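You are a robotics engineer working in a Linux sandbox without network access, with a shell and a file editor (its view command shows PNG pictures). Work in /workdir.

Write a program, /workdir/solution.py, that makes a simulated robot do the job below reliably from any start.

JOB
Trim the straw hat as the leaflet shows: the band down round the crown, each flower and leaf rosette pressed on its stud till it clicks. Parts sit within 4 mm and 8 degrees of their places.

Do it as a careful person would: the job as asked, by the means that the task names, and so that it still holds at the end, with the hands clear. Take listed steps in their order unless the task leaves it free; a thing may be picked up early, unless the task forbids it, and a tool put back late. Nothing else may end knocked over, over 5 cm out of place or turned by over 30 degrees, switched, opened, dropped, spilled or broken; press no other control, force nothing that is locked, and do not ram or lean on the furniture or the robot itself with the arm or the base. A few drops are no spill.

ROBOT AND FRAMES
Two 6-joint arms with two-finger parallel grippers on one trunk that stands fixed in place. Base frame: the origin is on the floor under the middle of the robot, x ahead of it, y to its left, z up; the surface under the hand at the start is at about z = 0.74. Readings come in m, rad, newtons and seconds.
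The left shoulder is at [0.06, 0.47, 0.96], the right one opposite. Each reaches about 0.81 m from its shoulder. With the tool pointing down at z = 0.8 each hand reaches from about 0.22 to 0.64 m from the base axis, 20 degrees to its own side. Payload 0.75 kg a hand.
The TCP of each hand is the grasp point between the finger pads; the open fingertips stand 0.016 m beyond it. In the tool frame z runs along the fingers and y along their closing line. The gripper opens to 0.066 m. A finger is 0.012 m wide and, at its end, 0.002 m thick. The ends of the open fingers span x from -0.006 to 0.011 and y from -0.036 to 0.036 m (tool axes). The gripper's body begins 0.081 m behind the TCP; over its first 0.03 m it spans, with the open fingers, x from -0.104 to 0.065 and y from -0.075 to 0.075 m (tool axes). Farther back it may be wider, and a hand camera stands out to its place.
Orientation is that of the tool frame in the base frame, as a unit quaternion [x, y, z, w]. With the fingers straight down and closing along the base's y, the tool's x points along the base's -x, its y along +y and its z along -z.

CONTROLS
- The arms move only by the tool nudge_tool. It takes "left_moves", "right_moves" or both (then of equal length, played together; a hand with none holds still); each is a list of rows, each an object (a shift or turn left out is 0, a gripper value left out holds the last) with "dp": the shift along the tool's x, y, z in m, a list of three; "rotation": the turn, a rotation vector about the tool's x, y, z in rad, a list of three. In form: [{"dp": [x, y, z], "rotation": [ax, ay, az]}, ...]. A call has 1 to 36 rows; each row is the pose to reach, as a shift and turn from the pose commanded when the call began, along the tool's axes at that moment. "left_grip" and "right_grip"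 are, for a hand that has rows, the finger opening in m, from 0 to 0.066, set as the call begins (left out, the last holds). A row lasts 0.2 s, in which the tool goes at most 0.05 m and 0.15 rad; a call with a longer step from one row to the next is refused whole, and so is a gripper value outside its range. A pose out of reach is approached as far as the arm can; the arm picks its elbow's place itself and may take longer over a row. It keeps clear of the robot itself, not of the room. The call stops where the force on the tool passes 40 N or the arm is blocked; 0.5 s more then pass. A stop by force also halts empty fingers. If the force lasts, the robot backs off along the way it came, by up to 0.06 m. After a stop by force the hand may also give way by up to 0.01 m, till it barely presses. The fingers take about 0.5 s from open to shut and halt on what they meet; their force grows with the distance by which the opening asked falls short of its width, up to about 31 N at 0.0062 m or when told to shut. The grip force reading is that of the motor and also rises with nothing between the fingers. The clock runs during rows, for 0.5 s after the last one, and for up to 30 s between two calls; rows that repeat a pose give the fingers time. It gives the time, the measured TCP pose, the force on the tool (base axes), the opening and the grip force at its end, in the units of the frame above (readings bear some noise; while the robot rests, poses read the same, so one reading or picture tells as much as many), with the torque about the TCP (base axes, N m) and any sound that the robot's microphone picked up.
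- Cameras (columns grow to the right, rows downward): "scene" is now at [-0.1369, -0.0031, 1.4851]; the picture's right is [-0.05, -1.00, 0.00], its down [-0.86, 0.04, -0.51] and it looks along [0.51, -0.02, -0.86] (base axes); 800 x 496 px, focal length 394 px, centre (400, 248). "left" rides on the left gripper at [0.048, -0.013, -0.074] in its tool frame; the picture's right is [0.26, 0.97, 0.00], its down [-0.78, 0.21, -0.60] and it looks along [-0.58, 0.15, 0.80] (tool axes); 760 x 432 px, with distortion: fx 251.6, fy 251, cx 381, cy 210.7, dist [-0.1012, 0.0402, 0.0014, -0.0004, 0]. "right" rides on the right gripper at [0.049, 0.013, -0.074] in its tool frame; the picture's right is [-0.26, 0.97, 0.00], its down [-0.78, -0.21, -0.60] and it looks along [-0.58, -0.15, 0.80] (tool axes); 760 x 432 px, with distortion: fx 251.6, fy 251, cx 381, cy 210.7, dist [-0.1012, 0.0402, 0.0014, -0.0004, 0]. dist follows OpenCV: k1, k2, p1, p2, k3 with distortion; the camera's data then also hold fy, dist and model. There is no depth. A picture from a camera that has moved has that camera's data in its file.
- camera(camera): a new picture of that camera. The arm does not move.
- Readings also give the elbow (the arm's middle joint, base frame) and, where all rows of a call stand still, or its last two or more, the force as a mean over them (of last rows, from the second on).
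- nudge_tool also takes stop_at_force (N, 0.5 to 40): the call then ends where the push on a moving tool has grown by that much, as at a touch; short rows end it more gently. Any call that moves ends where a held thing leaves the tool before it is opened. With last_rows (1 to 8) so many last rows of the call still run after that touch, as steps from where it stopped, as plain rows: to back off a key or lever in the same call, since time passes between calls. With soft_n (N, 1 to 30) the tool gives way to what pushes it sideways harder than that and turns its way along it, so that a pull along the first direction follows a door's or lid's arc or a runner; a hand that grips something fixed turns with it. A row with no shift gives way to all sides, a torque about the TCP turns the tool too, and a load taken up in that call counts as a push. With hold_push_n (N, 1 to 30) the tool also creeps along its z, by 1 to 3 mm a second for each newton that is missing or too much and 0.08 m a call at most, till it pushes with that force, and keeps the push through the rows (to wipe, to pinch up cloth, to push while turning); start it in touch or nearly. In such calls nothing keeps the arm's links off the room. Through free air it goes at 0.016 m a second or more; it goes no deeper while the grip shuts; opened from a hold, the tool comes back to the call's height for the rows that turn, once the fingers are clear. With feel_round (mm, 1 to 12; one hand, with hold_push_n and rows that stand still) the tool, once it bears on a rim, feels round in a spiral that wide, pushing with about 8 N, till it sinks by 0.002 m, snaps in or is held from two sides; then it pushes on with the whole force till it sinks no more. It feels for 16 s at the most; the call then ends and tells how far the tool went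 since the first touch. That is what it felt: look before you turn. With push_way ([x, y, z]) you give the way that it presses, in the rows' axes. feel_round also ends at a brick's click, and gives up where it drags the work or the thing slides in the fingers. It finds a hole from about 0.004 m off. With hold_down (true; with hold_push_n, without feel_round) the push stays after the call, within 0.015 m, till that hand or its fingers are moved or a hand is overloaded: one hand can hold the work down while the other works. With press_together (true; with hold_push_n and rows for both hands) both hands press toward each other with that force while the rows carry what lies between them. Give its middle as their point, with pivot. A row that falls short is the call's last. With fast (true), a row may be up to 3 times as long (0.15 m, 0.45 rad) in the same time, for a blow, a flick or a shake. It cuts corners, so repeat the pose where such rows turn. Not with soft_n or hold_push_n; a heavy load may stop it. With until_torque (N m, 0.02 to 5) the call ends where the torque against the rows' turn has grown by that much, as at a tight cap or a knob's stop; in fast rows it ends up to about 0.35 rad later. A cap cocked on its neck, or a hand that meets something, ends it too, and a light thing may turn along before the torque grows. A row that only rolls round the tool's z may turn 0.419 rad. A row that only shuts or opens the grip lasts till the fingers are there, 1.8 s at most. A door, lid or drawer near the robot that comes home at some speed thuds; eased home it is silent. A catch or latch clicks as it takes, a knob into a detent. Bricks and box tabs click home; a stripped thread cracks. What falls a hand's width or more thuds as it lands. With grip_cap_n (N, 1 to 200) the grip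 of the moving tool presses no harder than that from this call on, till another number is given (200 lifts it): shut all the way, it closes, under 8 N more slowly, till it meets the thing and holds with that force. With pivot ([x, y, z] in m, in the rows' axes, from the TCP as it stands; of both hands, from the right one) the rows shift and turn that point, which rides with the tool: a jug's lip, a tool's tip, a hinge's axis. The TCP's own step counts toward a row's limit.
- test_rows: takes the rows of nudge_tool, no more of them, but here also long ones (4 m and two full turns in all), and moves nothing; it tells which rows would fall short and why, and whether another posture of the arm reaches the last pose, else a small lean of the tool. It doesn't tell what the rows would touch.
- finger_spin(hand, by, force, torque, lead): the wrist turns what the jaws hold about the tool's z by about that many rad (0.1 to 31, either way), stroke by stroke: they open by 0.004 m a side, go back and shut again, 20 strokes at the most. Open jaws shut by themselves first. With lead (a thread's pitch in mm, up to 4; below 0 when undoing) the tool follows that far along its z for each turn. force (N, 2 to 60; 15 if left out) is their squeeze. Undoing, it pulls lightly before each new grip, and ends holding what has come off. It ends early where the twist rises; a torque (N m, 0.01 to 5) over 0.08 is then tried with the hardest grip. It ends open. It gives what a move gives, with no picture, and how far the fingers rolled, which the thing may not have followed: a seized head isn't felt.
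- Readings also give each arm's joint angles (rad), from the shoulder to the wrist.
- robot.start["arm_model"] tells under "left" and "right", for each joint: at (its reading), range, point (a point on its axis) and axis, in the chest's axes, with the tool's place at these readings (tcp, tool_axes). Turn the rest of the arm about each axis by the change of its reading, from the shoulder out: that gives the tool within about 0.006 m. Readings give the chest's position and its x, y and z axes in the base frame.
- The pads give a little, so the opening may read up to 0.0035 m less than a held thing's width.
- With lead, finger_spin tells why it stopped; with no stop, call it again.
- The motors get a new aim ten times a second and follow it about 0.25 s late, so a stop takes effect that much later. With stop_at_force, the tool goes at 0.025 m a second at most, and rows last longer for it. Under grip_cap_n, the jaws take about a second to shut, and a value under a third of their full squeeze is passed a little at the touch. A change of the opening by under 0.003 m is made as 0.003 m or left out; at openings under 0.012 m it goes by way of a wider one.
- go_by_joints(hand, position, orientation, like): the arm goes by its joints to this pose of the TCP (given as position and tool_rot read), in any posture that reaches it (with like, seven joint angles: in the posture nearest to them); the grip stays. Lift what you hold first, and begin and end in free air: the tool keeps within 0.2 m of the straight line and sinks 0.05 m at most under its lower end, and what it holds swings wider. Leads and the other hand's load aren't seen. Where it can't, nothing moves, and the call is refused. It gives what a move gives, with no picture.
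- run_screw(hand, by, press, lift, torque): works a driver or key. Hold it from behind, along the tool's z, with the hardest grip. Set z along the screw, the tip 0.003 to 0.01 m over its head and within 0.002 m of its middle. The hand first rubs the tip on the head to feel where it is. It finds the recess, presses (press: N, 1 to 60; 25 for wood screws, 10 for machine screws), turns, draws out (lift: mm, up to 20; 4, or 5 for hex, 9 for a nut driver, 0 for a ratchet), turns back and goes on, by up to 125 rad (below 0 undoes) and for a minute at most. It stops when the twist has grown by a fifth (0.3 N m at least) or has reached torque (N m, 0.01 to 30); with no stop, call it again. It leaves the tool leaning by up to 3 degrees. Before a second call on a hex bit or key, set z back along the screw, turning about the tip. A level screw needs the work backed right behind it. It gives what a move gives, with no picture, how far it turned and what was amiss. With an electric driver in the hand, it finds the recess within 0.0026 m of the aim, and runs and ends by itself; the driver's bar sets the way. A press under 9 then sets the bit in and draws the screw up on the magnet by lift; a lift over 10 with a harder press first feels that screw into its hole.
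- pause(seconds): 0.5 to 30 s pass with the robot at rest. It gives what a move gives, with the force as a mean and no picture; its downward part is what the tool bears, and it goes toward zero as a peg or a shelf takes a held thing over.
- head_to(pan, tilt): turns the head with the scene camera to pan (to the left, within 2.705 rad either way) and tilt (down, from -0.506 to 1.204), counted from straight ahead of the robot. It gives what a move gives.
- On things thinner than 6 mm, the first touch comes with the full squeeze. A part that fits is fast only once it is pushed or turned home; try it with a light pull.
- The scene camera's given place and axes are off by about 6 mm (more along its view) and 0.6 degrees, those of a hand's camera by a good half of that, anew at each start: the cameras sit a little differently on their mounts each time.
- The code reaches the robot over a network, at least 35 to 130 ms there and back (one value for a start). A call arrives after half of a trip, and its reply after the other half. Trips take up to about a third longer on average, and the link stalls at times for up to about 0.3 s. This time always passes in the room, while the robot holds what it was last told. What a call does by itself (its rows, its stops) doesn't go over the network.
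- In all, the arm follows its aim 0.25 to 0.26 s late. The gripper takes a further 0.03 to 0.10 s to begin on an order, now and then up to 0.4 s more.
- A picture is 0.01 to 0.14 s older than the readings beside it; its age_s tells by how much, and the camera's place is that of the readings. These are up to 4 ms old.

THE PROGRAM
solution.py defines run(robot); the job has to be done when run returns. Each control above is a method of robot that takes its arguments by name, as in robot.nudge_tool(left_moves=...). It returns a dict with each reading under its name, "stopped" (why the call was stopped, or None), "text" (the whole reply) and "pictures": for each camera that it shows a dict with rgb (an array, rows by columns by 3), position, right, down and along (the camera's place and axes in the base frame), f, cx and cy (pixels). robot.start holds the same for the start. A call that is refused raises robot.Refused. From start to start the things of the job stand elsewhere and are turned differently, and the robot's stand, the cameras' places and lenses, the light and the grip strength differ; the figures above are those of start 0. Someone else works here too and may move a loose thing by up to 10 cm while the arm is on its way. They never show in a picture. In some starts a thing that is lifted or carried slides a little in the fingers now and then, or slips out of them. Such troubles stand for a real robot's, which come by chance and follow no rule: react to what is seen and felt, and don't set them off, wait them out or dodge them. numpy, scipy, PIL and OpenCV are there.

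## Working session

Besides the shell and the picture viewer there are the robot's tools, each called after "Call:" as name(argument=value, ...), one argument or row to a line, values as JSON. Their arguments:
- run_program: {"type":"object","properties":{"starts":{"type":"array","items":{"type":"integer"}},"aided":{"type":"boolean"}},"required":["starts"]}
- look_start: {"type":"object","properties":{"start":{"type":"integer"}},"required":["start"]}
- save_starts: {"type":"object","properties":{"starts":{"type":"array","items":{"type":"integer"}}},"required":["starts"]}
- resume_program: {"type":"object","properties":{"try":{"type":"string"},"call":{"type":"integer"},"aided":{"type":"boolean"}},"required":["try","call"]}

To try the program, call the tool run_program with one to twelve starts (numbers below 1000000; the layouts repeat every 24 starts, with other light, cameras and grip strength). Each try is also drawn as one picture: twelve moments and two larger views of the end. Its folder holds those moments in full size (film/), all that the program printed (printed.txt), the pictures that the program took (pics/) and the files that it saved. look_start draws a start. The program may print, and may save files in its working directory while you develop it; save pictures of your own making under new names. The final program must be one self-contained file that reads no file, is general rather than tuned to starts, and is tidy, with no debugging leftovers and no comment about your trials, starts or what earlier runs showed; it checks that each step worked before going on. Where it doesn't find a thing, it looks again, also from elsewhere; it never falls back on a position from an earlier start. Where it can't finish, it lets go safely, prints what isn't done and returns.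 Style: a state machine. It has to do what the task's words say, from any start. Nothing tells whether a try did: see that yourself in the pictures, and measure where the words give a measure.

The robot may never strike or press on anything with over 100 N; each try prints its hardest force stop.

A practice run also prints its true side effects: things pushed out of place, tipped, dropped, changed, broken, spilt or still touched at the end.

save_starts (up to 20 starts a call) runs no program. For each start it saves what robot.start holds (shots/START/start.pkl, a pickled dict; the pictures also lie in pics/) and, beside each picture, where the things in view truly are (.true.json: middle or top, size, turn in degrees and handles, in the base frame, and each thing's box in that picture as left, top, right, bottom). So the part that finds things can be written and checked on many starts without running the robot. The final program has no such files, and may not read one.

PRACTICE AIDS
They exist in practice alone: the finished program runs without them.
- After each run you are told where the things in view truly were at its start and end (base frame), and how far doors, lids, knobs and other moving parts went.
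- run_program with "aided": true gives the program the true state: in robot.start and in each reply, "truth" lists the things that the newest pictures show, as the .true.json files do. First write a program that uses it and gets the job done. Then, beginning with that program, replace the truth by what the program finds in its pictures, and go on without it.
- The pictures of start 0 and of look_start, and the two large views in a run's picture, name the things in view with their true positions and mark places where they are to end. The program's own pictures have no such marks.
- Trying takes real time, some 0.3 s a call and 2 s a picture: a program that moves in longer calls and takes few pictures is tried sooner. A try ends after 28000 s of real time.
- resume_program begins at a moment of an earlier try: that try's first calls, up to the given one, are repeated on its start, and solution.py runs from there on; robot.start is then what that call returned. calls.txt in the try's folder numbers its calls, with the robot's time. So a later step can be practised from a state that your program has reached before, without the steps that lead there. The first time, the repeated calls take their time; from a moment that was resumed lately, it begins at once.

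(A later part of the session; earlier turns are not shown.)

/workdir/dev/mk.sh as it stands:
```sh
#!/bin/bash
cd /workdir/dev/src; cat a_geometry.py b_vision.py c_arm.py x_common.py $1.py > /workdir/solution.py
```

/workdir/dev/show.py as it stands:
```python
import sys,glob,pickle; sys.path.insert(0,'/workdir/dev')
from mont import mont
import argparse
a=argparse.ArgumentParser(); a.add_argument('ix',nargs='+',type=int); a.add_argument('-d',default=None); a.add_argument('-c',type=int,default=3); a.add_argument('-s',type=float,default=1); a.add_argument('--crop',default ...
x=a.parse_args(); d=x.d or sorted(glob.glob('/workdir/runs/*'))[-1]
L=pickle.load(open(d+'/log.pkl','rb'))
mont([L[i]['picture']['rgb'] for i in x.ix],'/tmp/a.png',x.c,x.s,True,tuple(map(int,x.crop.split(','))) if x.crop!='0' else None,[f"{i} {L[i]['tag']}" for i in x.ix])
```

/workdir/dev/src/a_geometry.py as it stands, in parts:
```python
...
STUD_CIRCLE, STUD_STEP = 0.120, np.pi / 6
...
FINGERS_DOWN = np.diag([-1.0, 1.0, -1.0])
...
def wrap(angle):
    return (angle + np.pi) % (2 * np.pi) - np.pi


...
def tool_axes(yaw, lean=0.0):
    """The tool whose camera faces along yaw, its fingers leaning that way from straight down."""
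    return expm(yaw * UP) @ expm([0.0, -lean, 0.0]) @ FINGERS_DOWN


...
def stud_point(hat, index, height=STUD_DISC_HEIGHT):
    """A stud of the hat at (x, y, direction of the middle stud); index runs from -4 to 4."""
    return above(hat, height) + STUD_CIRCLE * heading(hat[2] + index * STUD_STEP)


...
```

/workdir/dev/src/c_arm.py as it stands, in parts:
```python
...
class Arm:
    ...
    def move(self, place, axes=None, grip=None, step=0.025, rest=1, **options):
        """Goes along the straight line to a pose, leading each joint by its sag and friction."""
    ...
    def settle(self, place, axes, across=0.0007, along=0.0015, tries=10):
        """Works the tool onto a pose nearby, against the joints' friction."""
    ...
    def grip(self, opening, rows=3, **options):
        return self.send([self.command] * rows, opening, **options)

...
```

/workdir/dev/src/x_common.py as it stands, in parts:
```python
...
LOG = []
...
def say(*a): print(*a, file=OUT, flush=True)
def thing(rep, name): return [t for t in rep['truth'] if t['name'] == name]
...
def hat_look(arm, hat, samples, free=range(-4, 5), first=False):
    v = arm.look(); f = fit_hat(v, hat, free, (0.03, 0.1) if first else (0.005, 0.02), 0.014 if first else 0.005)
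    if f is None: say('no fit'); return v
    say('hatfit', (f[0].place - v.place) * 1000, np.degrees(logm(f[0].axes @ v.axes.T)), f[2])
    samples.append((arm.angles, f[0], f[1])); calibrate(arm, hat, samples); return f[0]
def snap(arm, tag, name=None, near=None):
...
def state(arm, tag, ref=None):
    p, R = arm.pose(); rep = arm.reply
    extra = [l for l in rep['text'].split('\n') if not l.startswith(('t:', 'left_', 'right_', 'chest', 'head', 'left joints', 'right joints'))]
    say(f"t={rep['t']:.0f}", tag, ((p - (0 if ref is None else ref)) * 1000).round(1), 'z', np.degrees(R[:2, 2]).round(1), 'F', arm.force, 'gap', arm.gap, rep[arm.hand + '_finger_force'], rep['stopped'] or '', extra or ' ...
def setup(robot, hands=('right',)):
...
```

```bash
cd /workdir; python3 dev/show.py 0 1 2 4 5 7 9 14 15 -c 3 -s 1.2; cp /tmp/a.png /tmp/b.png; python3 dev/show.py 16 17 18 20 21 23 25 27 31 -c 3 -s 1.2
```

```text
(no output)
```

View /tmp/b.png

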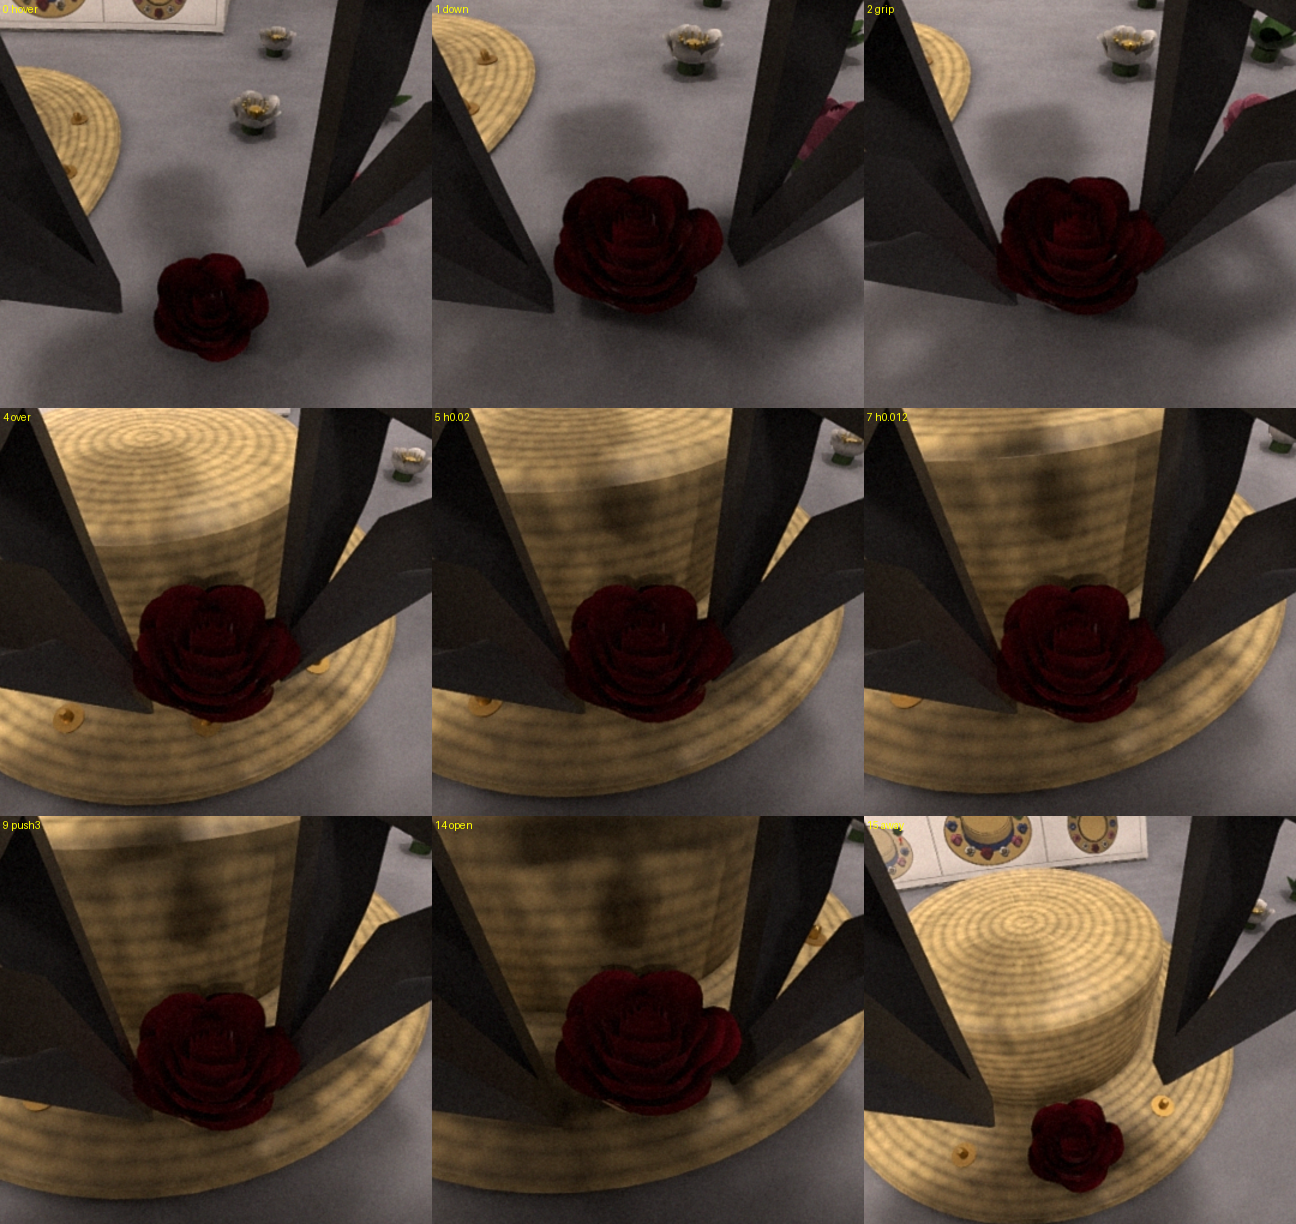

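View /tmp/a.png

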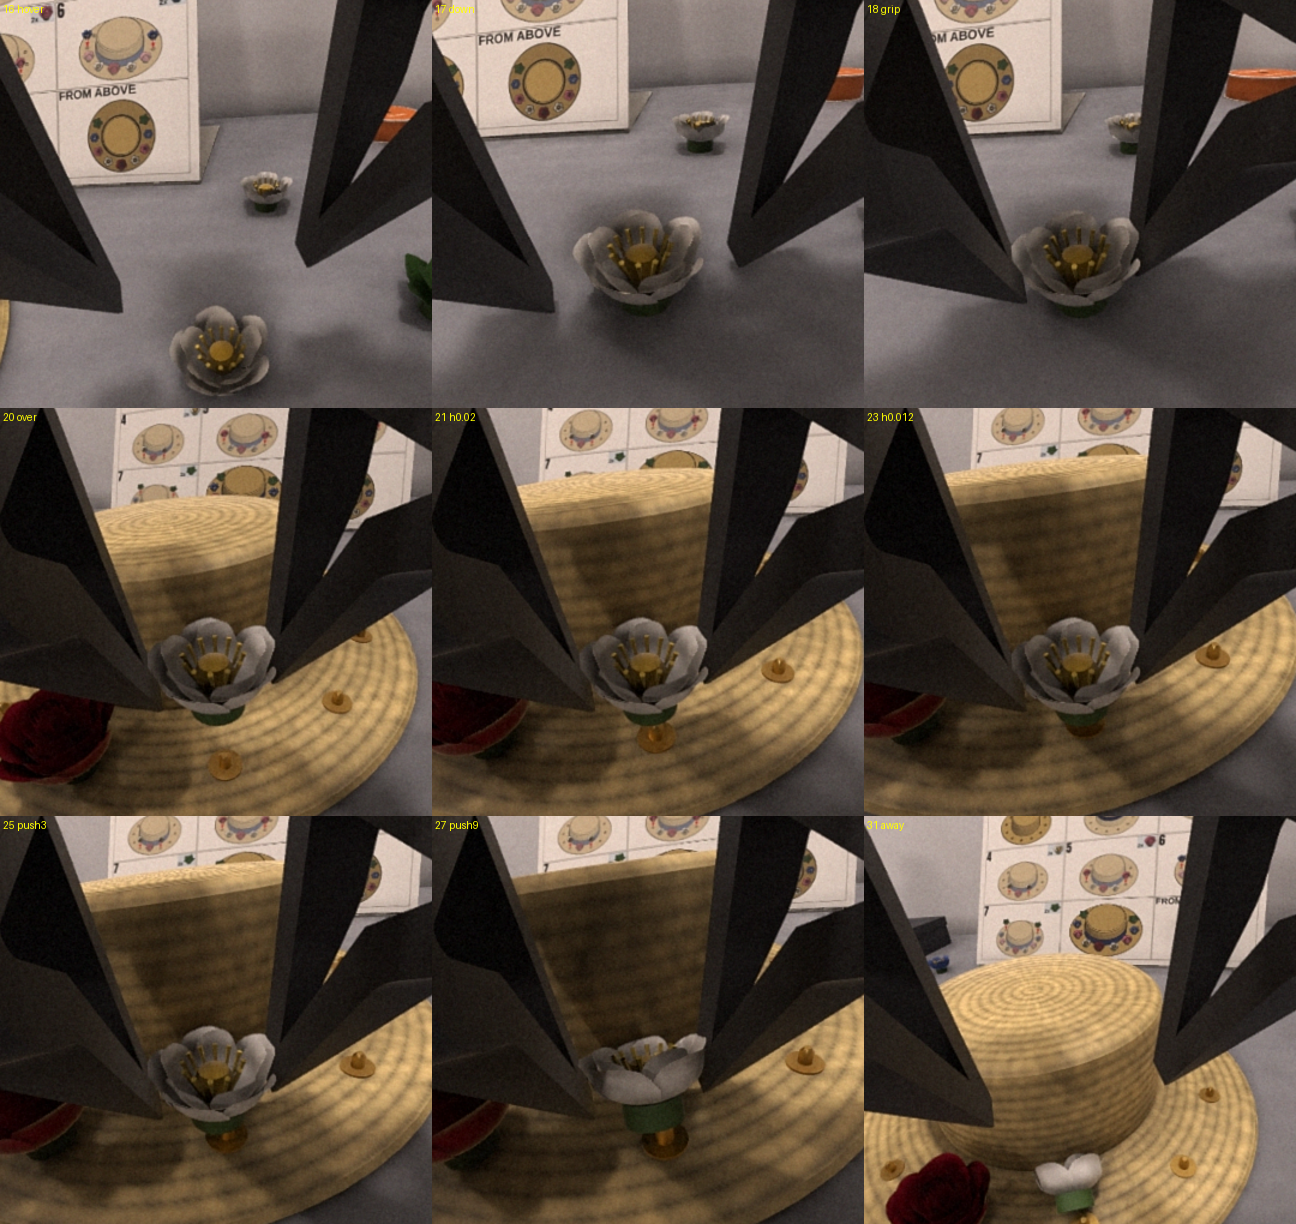

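```bash
cd /workdir; cat > /tmp/t.py <<'EOF'
import json,glob,numpy as np,pickle
for s in range(24):
    T={}
    for f in glob.glob(f'shots/{s}/pics/*.true.json'):
        d=json.load(open(f)); d=d if isinstance(d,list) else d.get('things',d)
        for t in d: T[(t['name'],tuple(t['centre']))]=t
    o=[]
    for (n,c),t in sorted(T.items()):
        if n=='straw hat': o.insert(0,f"HAT({c[0]:.3f},{c[1]:.3f},{t['yaw']:.0f},z{t['foot_top_z'][0]})")
        elif n in('leaflet',): o.append(f"LF({c[0]:.2f},{c[1]:.2f})")
        else:
            d=np.hypot(c[0]-0.06,abs(c[1])-0.47); o.append(f"{n.split()[0][:2]+n.split()[-1][:1]}({c[0]*100:.0f},{c[1]*100:.0f}){'!%.2f'%d if d>0.63 else ''}")
    print(s,' '.join(o))
EOF
python3 /tmp/t.py
```

```text
0 HAT(0.491,0.004,-92,z0.74) bla(28,-41) bla(55,24) blb(39,28) lar(78,-46)!0.72 ler(39,-20) ler(49,-23) LF(0.78,-0.06) pir(44,-42) pir(65,35) rer(49,-31) whb(30,-12) whb(52,-41)
1 HAT(0.501,-0.050,-94,z0.74) bla(53,-34) bla(70,34)!0.65 blb(45,25) ler(37,-41) ler(42,-32) pir(57,-43) pir(58,22) rer(51,-26) whb(44,-41) whb(62,-26)
2 HAT(0.335,-0.044,178,z0.74) bla(41,-24) bla(53,24) blb(36,37) ler(32,-41) ler(33,-24) LF(0.69,-0.06) pir(36,18) pir(39,-42) rer(26,-27) whb(46,-31) whb(54,-41)
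3 HAT(0.492,-0.030,-92,z0.74) bla(52,-35) bla(59,38) blb(38,28) ler(31,-27) ler(43,-23) pir(55,22) pir(58,-25) rer(31,-35) whb(38,-49) whb(50,-47)
4 HAT(0.500,-0.019,-91,z0.74) bla(64,-36) bla(68,34) blb(47,27) drb(61,86)!0.67 ler(38,-44) ler(47,-25) pir(55,-22) pir(66,22)!0.65 rer(51,-40) whb(39,-28) whb(54,-30)
5 HAT(0.432,-0.125,-89,z0.74) bla(34,-54) bla(65,14)!0.68 blb(37,21) ler(46,-36) ler(59,-43) pir(33,-34) pir(64,25) rer(47,-46) whb(32,-44) whb(39,-45)
6 HAT(0.507,-0.008,-93,z0.74) bla(54,-22) bla(61,40) blb(44,30) ler(38,-34) ler(58,-36) pir(62,-22) pir(65,25) rer(51,-47) whb(39,-21) whb(54,-30)
7 HAT(0.472,-0.034,-91,z0.74) bla(38,-23) bla(59,38) blb(44,25) ler(48,-28) ler(70,-33)!0.65 pir(31,-38) pir(61,19) rer(55,-41) whb(46,-41) whb(63,-24)
8 HAT(0.415,-0.028,-94,z0.74) bla(39,-43) bla(65,23)!0.64 blb(33,30) ler(30,-39) ler(50,-38) pir(37,-33) pir(49,27) rer(31,-25) whb(47,-27) whb(61,-30)
9 HAT(0.397,-0.051,-177,z0.74) bla(42,-52) bla(51,29) blb(32,26) ler(34,-53) ler(46,-29) LF(0.69,-0.13) pir(39,-38) pir(52,17) rer(29,-37) whb(22,-46) whb(32,-28)
10 HAT(0.426,-0.042,-90,z0.74) bla(37,22) bla(39,-26) blb(43,36) lar(78,-46)!0.72 ler(37,-39) ler(56,-28) LF(0.74,-0.14) pir(47,-25) pir(57,28) rer(46,-32) whb(25,-27) whb(58,-40)
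11 HAT(0.419,-0.024,-2,z0.74) bla(45,-24) bla(57,23) blb(35,26) ler(28,-38) ler(56,-42) LF(0.74,0.06) pir(53,-23) pir(54,37) rer(67,-42) whb(25,-24) whb(37,-25)
12 HAT(0.425,-0.105,-91,z0.74) bla(59,-42) bla(63,7)!0.69 blb(40,22) ler(56,-32) ler(66,-43) pir(56,17) pir(62,-33) rer(36,-31) whb(38,-40) whb(51,-40)
13 HAT(0.413,-0.038,-90,z0.74) bla(51,-49) bla(56,17) blb(36,24) ler(26,-35) ler(48,-28) pir(54,-39) pir(67,24)!0.65 rer(36,-28) whb(28,-27) whb(30,-47)
14 HAT(0.413,-0.038,-90,z0.74) bla(60,-22) blb(31,27) ler(28,-24) ler(38,-46) pir(49,17) pir(57,-53) rer(45,-29) whb(31,-37) whb(65,-33)
15 HAT(0.413,-0.038,-90,z0.74) bla(51,32) bla(63,-35) blb(34,27) ler(30,-26) ler(66,-24)!0.64 LF(0.72,0.04) pir(40,-44) pir(56,20) rer(34,-35) whb(44,-27) whb(54,-28)
16 HAT(0.469,-0.044,-95,z0.74) bla(39,-33) bla(60,16) blb(42,25) drb(56,86) ler(32,-41) ler(62,-27) pir(41,-39) pir(57,28) rer(43,-52) whb(49,-42) whb(54,-28)
17 HAT(0.485,-0.041,-91,z0.74) bla(36,-45) bla(57,17) blb(47,36) ler(31,-27) ler(45,-48) pir(41,-27) pir(61,28) rer(35,-34) whb(49,-32) whb(59,-28)
18 HAT(0.507,-0.067,-94,z0.74) bla(45,-31) bla(68,22)!0.67 blb(50,32) ler(36,-37) ler(56,-36) pir(43,-43) pir(56,18) rer(68,-31)!0.64 whb(60,-28) whb(63,-49)
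19 HAT(0.413,-0.038,-90,z0.74) bla(39,-39) bla(54,28) blb(37,36) lar(78,-46)!0.72 ler(25,-25) ler(54,-30) pir(46,-33) pir(48,18) rer(37,-25) whb(31,-44) whb(61,-21)
20 HAT(0.353,0.009,-91,z0.74) bla(31,-47) bla(57,32) blb(29,30) lar(73,-46)!0.67 ler(28,-33) ler(37,-19) LF(0.67,0.03) pir(48,39) pir(58,-27) rer(37,-36) whb(29,-22) whb(46,-40)
21 HAT(0.452,-0.024,104,z0.74) bla(45,-51) bla(70,20)!0.69 blb(40,27) ler(32,-34) ler(62,-28) pir(49,-43) pir(57,22) rer(46,-33) whb(33,-26) whb(61,-38)
22 HAT(0.513,-0.037,-177,z0.74) bla(36,21) bla(50,-25) blb(55,37) drb(56,86) ler(32,-17) ler(37,-49) pir(47,-37) pir(63,21) rer(61,-36) whb(40,-36) whb(63,-42)
23 HAT(0.413,-0.038,-90,z0.74) bla(48,-51) bla(54,32) blb(36,38) ler(25,-24) ler(40,-45) LF(0.76,0.04) pir(45,19) pir(61,-16)!0.63 rer(47,-36) whb(52,-24) whb(63,-26)
```

View /workdir/runs/009_start8/film.png

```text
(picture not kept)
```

```bash
cd /workdir; cat > dev/src/x2.py <<'EOF'
def run(robot):
    try: go(robot)
    finally: pickle.dump(LOG, open('log.pkl', 'wb'))
def go(robot):
    arms, hat, S = setup(robot); a = arms['right']; l = arms['left']
    a.move(np.array([0.36, -0.2, 0.95]), tool_axes(0.8, 0.0))
    a.move(np.array([0.36, -0.2, 0.95]), tool_axes(1.9, 0.0))
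    for p, yaw, lean in (([0.36, -0.2, 0.95], 2.6, 0.3), ([0.30, -0.25, 0.82], 2.6, 0.3), ([0.30, -0.25, 0.85], 1.57, 0.5)):
        a.move(np.array(p), tool_axes(yaw, lean), rest=2); state(a, 'x'); snap(a, 'platform')
    a.move(np.array([0.36, -0.1, 0.95]), tool_axes(0, 0))
    l.move(np.array([0.36, 0.12, 0.98]), tool_axes(-1.57, 1.0), rest=2); snap(l, 'gripper')
    a.move(np.array([0.36, -0.1, 0.95]), tool_axes(1.57, 0), rest=2); snap(l, 'gripper')
    a.move(np.array([0.36, -0.2, 0.95]), tool_axes(1.57, 0), rest=2);
    l.move(np.array([0.35, 0.45, 1.0]), FINGERS_DOWN)
    for k, turn, shift in ((4, -1.2, 0.0), (2, 0.0, 0.06)):
        k = k if turn else 4
        def at(hat, h):
            R = tool_axes(wrap(hat[2] + k * STUD_STEP + np.pi)); return stud_point(hat, k, h) - R @ [0.0035, 0, 0.0153], R
        a.move(*at(hat, 0.1), grip=0.03); a.move(*at(hat, 0.035), rest=3); hat_look(a, hat, S['right'])
        a.move(*at(hat, 0.012), step=0.006); a.settle(*at(hat, 0.012)); a.move(*at(hat, 0.0058), step=0.004); say(a.settle(*at(hat, 0.0058), along=0.0007)); state(a, 'down', at(hat, 0)[0]); snap(a, 'down', 'straw hat')
        a.grip(0.0, 5); state(a, 'grip', at(hat, 0)[0]); snap(a, 'grip', 'straw hat')
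        for i in range(12):
            hat = hat + [shift / 12, 0, turn / 12]; a.move(*at(hat, 0.0058), step=0.006); state(a, 'drag', at(hat, 0)[0])
            if i % 3 == 2: snap(a, 'drag', 'straw hat'); say('      want', hat[:2] * 1000, np.degrees(hat[2]) + 90)
        a.grip(0.03, 3); a.move(*at(hat, 0.1)); snap(a, 'away', 'straw hat')
        t = thing(a.shot, 'straw hat')[0]; hat = np.r_[t['centre'][:2], np.radians(t['yaw'] - 90)]
EOF
dev/mk.sh x2
```

```text
(no output)
```

Call:
run_program(
  starts=[8],
  aided=true,
)

```text
start 8: the program crashed; ended at 150 s after 110 calls; force stops 0; side effects: none; picture: runs/010_start8/film.png
truly, at the start (base frame, m): straw hat middle [0.415, -0.028, 0.778], turned -94.0 degrees; blue hat band middle [0.332, 0.304, 0.756], turned -74.0 degrees; leaf rosette middle [0.297, -0.388, 0.752], turned -118.0 degrees; blue anemone middle [0.388, -0.429, 0.751], turned -165.0 degrees; pink hat rose middle [0.49, 0.271, 0.756], turned -113.0 degrees; white blossom middle [0.607, -0.301, 0.751], turned -121.0 degrees; red hat rose middle [0.314, -0.249, 0.758], turned 70.0 degrees; white blossom middle [0.468, -0.274, 0.751], turned -28.0 degrees; pink hat rose middle [0.374, -0.327, 0.756], turned 38.0 degrees; blue anemone middle [0.648, 0.23, 0.751], turned -128.0 degrees; leaf rosette middle [0.5, -0.376, 0.752], turned 106.0 degrees
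truly, at the end (base frame, m): straw hat middle [0.372, 0.009, 0.778], turned -106.0 degrees; blue hat band middle [0.332, 0.304, 0.756], turned -74.0 degrees; leaf rosette middle [0.297, -0.388, 0.752], turned -118.0 degrees; blue anemone middle [0.388, -0.429, 0.751], turned -165.0 degrees; pink hat rose middle [0.49, 0.271, 0.756], turned -113.0 degrees; white blossom middle [0.607, -0.301, 0.751], turned -121.0 degrees; red hat rose middle [0.314, -0.249, 0.758], turned 70.0 degrees; white blossom middle [0.468, -0.274, 0.751], turned -28.0 degrees; pink hat rose middle [0.374, -0.327, 0.756], turned 38.0 degrees; blue anemone middle [0.648, 0.23, 0.751], turned -128.0 degrees; leaf rosette middle [0.5, -0.376, 0.752], turned 106.0 degrees; leaflet middle [0.755, -0.039, 0.873], turned -92.0 degrees
Traceback (most recent call last):
  File "solution.py", line 568, in run
    try: go(robot)
         ~~^^^^^^^
  File "solution.py", line 591, in go
    a.grip(0.03, 3); a.move(*at(hat, 0.1)); snap(a, 'away', 'straw hat')
                     ~~~~~~^^^^^^^^^^^^^^^
  File "solution.py", line 471, in move
    return self.send(commands + commands[-1:] * rest, grip, **options)
           ~~~~~~~~~^^^^^^^^^^^^^^^^^^^^^^^^^^^^^^^^^^^^^^^^^^^^^^^^^^
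  File "solution.py", line 445, in send
    reply = self.robot.nudge_tool(**options)
Refused: row 1 steps farther than a row can; nothing moved
```

```bash
cd /workdir; cat $(ls -d runs/* | tail -1)/out.txt; python3 dev/show.py 0 1 2 3 4 6 -c 2 --crop 0
```

```text
mount True
mount True
hatfit [-8.69  8.05  0.13] [-2.04 -1.83 -4.03] [3, 4]
hatfit [0.18 3.92 0.1 ] [ 0.22 -0.1   0.14] [1, 2, 3]
hatfit [ 1.26 -0.44  0.68] [0.31 0.35 0.16] [2]
hatfit [1.49 1.71 2.3 ] [-0.36  0.72 -0.31] [-1, 0, 1]
[ 1.11 -0.62 -0.02 -3.07 -1.    6.2 ] [-4.23  5.53 -4.08  0.54  1.36 -0.1 ]
[[ 0.25 -0.36 -1.53 -0.04  0.11 -0.02]
 [ 0.13 -0.27  0.09  0.18 -0.06  0.15]
 [-0.31 -1.04 -1.09  0.16 -0.34  0.16]
 [ 0.03  0.68  0.61 -0.18  0.18 -0.13]]
t=34 x [ 358.9 -200.1  950.9] z [-14.5   8.5] F [-3.  -1.4 -1.7] gap 0.0659 0.1   
  pic 0 platform
t=36 x [ 301.3 -249.2  820.9] z [-14.4   8.7] F [ 0.4 -0.2  1.4] gap 0.0659 0.0   
  pic 1 platform
t=40 x [ 299.7 -251.1  849.1] z [ 0.  27.6] F [ 2.4  0.7 -1.5] gap 0.0659 0.0   
  pic 2 platform
  pic 3 gripper
  pic 4 gripper
hatfit [-0.47 -0.61 -3.11] [ 0.02  0.45 -0.08] [3, 4]
0
t=77 down [-0.5 -0.1  6.4] z [-0.1 -0.1] F [-1.4 -1.4  1.5] gap 0.0299 0.1   
  pic 5 down centre [415. -28. 778.] rel [-50.55 105.83  16.39] tilt 0 yaw -94.0 [0.74, 0.816] hat [0.415, -0.028] -94.0
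t=79 grip [0.6 0.2 5.8] z [0.2 0. ] F [0.2 0.1 6.7] gap 0.0133 32.8   
  pic 6 grip centre [415. -28. 778.] rel [-51.28 105.54  16.75] tilt 0 yaw -94.0 [0.74, 0.816] hat [0.415, -0.028] -94.0
t=80 drag [ 1.7 -0.4  6. ] z [0.  0.1] F [ 5.7  3.1 -1.6] gap 0.013 33.0   
t=82 drag [ 1.5 -1.7  5.6] z [-0.1 -0.1] F [0.2 0.5 0.5] gap 0.0 25.6 stopped in row 4 (right hand): the held thing left the tool; the commanded pose is now the measured one ['stopped in row 4 (right hand): the held thing left the tool; the commanded pose is now the measured one'] 
t=83 drag [ 7.3 -2.7  5.6] z [ 0.1 -0.1] F [5.  3.1 3.2] gap 0.0 25.3   
  pic 7 drag centre [397. -22. 778.] rel [-42.82 124.72  16.73] tilt 0 yaw -96.0 [0.74, 0.816] hat [0.397, -0.022] -96.0
      want [415. -28.] -111.18873385392473
t=85 drag [ 9.  -5.2  5.5] z [0.  0.1] F [4.5 1.5 3.6] gap 0.0 25.6   
t=87 drag [ 7.1 -6.2  5.5] z [ 0.  -0.2] F [3.8 1.3 2.3] gap 0.0 26.3   
t=88 drag [ 8.6 -6.9  5.3] z [ 0.  -0.2] F [ 4.9 -0.4  3.3] gap 0.0 25.8   
  pic 8 drag centre [390. -20. 778.] rel [-16.16 130.64  17.  ] tilt 0 yaw -99.0 [0.74, 0.816] hat [0.39, -0.02] -99.0
      want [415. -28.] -128.37746770784943
t=90 drag [ 8.7 -6.6  5.2] z [-0.1 -0.1] F [5.8 1.7 3.9] gap 0.0 25.6   
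t=92 drag [ 9.6 -8.   5.6] z [0.2 0. ] F [6.2 0.6 3.3] gap 0.0 25.9   
t=94 drag [ 8.8 -6.2  5.2] z [ 0.1 -0. ] F [4.9 2.2 2.7] gap 0.0 26.1   
  pic 9 drag centre [382. -14. 778.] rel [  9.05 126.07  17.25] tilt 0 yaw -101.0 [0.74, 0.816] hat [0.382, -0.014] -101.0
      want [415. -28.] -145.5662015617741
t=95 drag [ 6.4 -6.5  5.1] z [ 0.  -0.3] F [4.4 1.6 1.9] gap 0.0 26.0   
t=97 drag [ 2.8 -3.5  5. ] z [-0.3 -0.1] F [1.2 0.4 1.5] gap 0.0 25.5   
t=99 drag [ 4.6 -4.2  4.9] z [ 0.1 -0.2] F [1.9 0.1 2. ] gap 0.0 25.9   
  pic 10 drag centre [368.   0. 778.] rel [ 28.2  117.97  17.64] tilt 0 yaw -107.0 [0.74, 0.816] hat [0.368, 0.0] -107.0
      want [415. -28.] -162.75493541569875
  pic 11 away centre [362.   7. 778.] rel [ 23.32 123.57 -69.98] tilt 0 yaw -110.0 [0.74, 0.816] hat [0.362, 0.007] -110.0
hatfit [ 0.32 -1.67 -1.61] [0.59 0.24 0.11] [3, 4]
7
t=127 down [-0.   0.3  5.2] z [-0.5 -0.3] F [-5.9 -3.9 11.7] gap 0.0295 0.1   
  pic 12 down centre [362.   7. 778.] rel [-19.95 115.06  17.55] tilt 0 yaw -110.0 [0.74, 0.816] hat [0.362, 0.007] -110.0
t=129 grip [ 2.1 -0.4  5. ] z [-0.6 -0. ] F [-3.  -1.8  8.2] gap 0.013 32.8   
  pic 13 grip centre [362.   7. 778.] rel [-21.91 116.09  17.19] tilt 0 yaw -109.0 [0.74, 0.816] hat [0.362, 0.007] -109.0
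t=130 drag [-4.1  4.5  5.1] z [-0.3 -0.1] F [-6.3 -4.4 13.6] gap 0.0133 32.7   
t=132 drag [-0.  11.8  8.3] z [0.2 1.6] F [-3.7  0.1  8.9] gap 0.0072 32.8   
t=133 drag [-1.5 13.5 11.7] z [0.1 2.2] F [ 0.6 -0.3  0.4] gap 0.0 23.6 stopped in row 4 (right hand): the held thing left the tool; the commanded pose is now the measured one ['stopped in row 4 (right hand): the held thing left the tool; the commanded pose is now the measured one'] 
  pic 14 drag centre [371.   7. 781.] rel [-24.61 102.06  13.87] tilt 1 yaw -106.0 [0.739, 0.823] hat [0.371, 0.007] -106.0
      want [377.   7.] -110.0
t=135 drag [-0.4 18.2 17.7] z [0.6 3.1] F [-1.4 -1.2  0.7] gap 0.0 23.5   
t=137 drag [-2.  15.1 14.5] z [0.3 2.4] F [-2.6 -2.7  0.9] gap 0.0 23.4   
t=138 drag [ 0.1 17.2 17. ] z [0.5 2.9] F [-1.3 -3.   0.4] gap 0.0 23.5   
  pic 15 drag centre [372.   9. 778.] rel [-40.24 100.33   5.68] tilt 0 yaw -106.0 [0.74, 0.816] hat [0.372, 0.009] -106.0
      want [392.   7.] -110.0
t=140 drag [-0.7 17.4 16.9] z [0.4 2.8] F [-2.  -2.7  0.1] gap 0.0 23.5   
t=142 drag [-2.4 16.2 16.5] z [0.1 2.7] F [-1.1 -1.   1.8] gap 0.0 23.2   
t=143 drag [-1.  19.6 16.7] z [0.7 2.8] F [-4.2 -3.2 -0.5] gap 0.0 23.4   
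  pic 16 drag centre [372.   9. 778.] rel [-54.01  97.99   5.9 ] tilt 0 yaw -106.0 [0.74, 0.816] hat [0.372, 0.009] -106.0
      want [407.   7.] -110.0
t=145 drag [-2.2 17.5 16.6] z [0.5 2.6] F [-1.4 -0.5  1.7] gap 0.0 23.5   
t=147 drag [ 0.6 18.2 17.2] z [0.5 2.9] F [-1.3 -1.5  0.6] gap 0.0 24.2   
t=148 drag [-2.7 14.6 14. ] z [-0.2  2.4] F [-0.3 -0.1  0.8] gap 0.0 23.6   
  pic 17 drag centre [372.   9. 778.] rel [-67.36 103.11   8.56] tilt 0 yaw -106.0 [0.74, 0.816] hat [0.372, 0.009] -106.0
      want [422.   7.] -110.0
```

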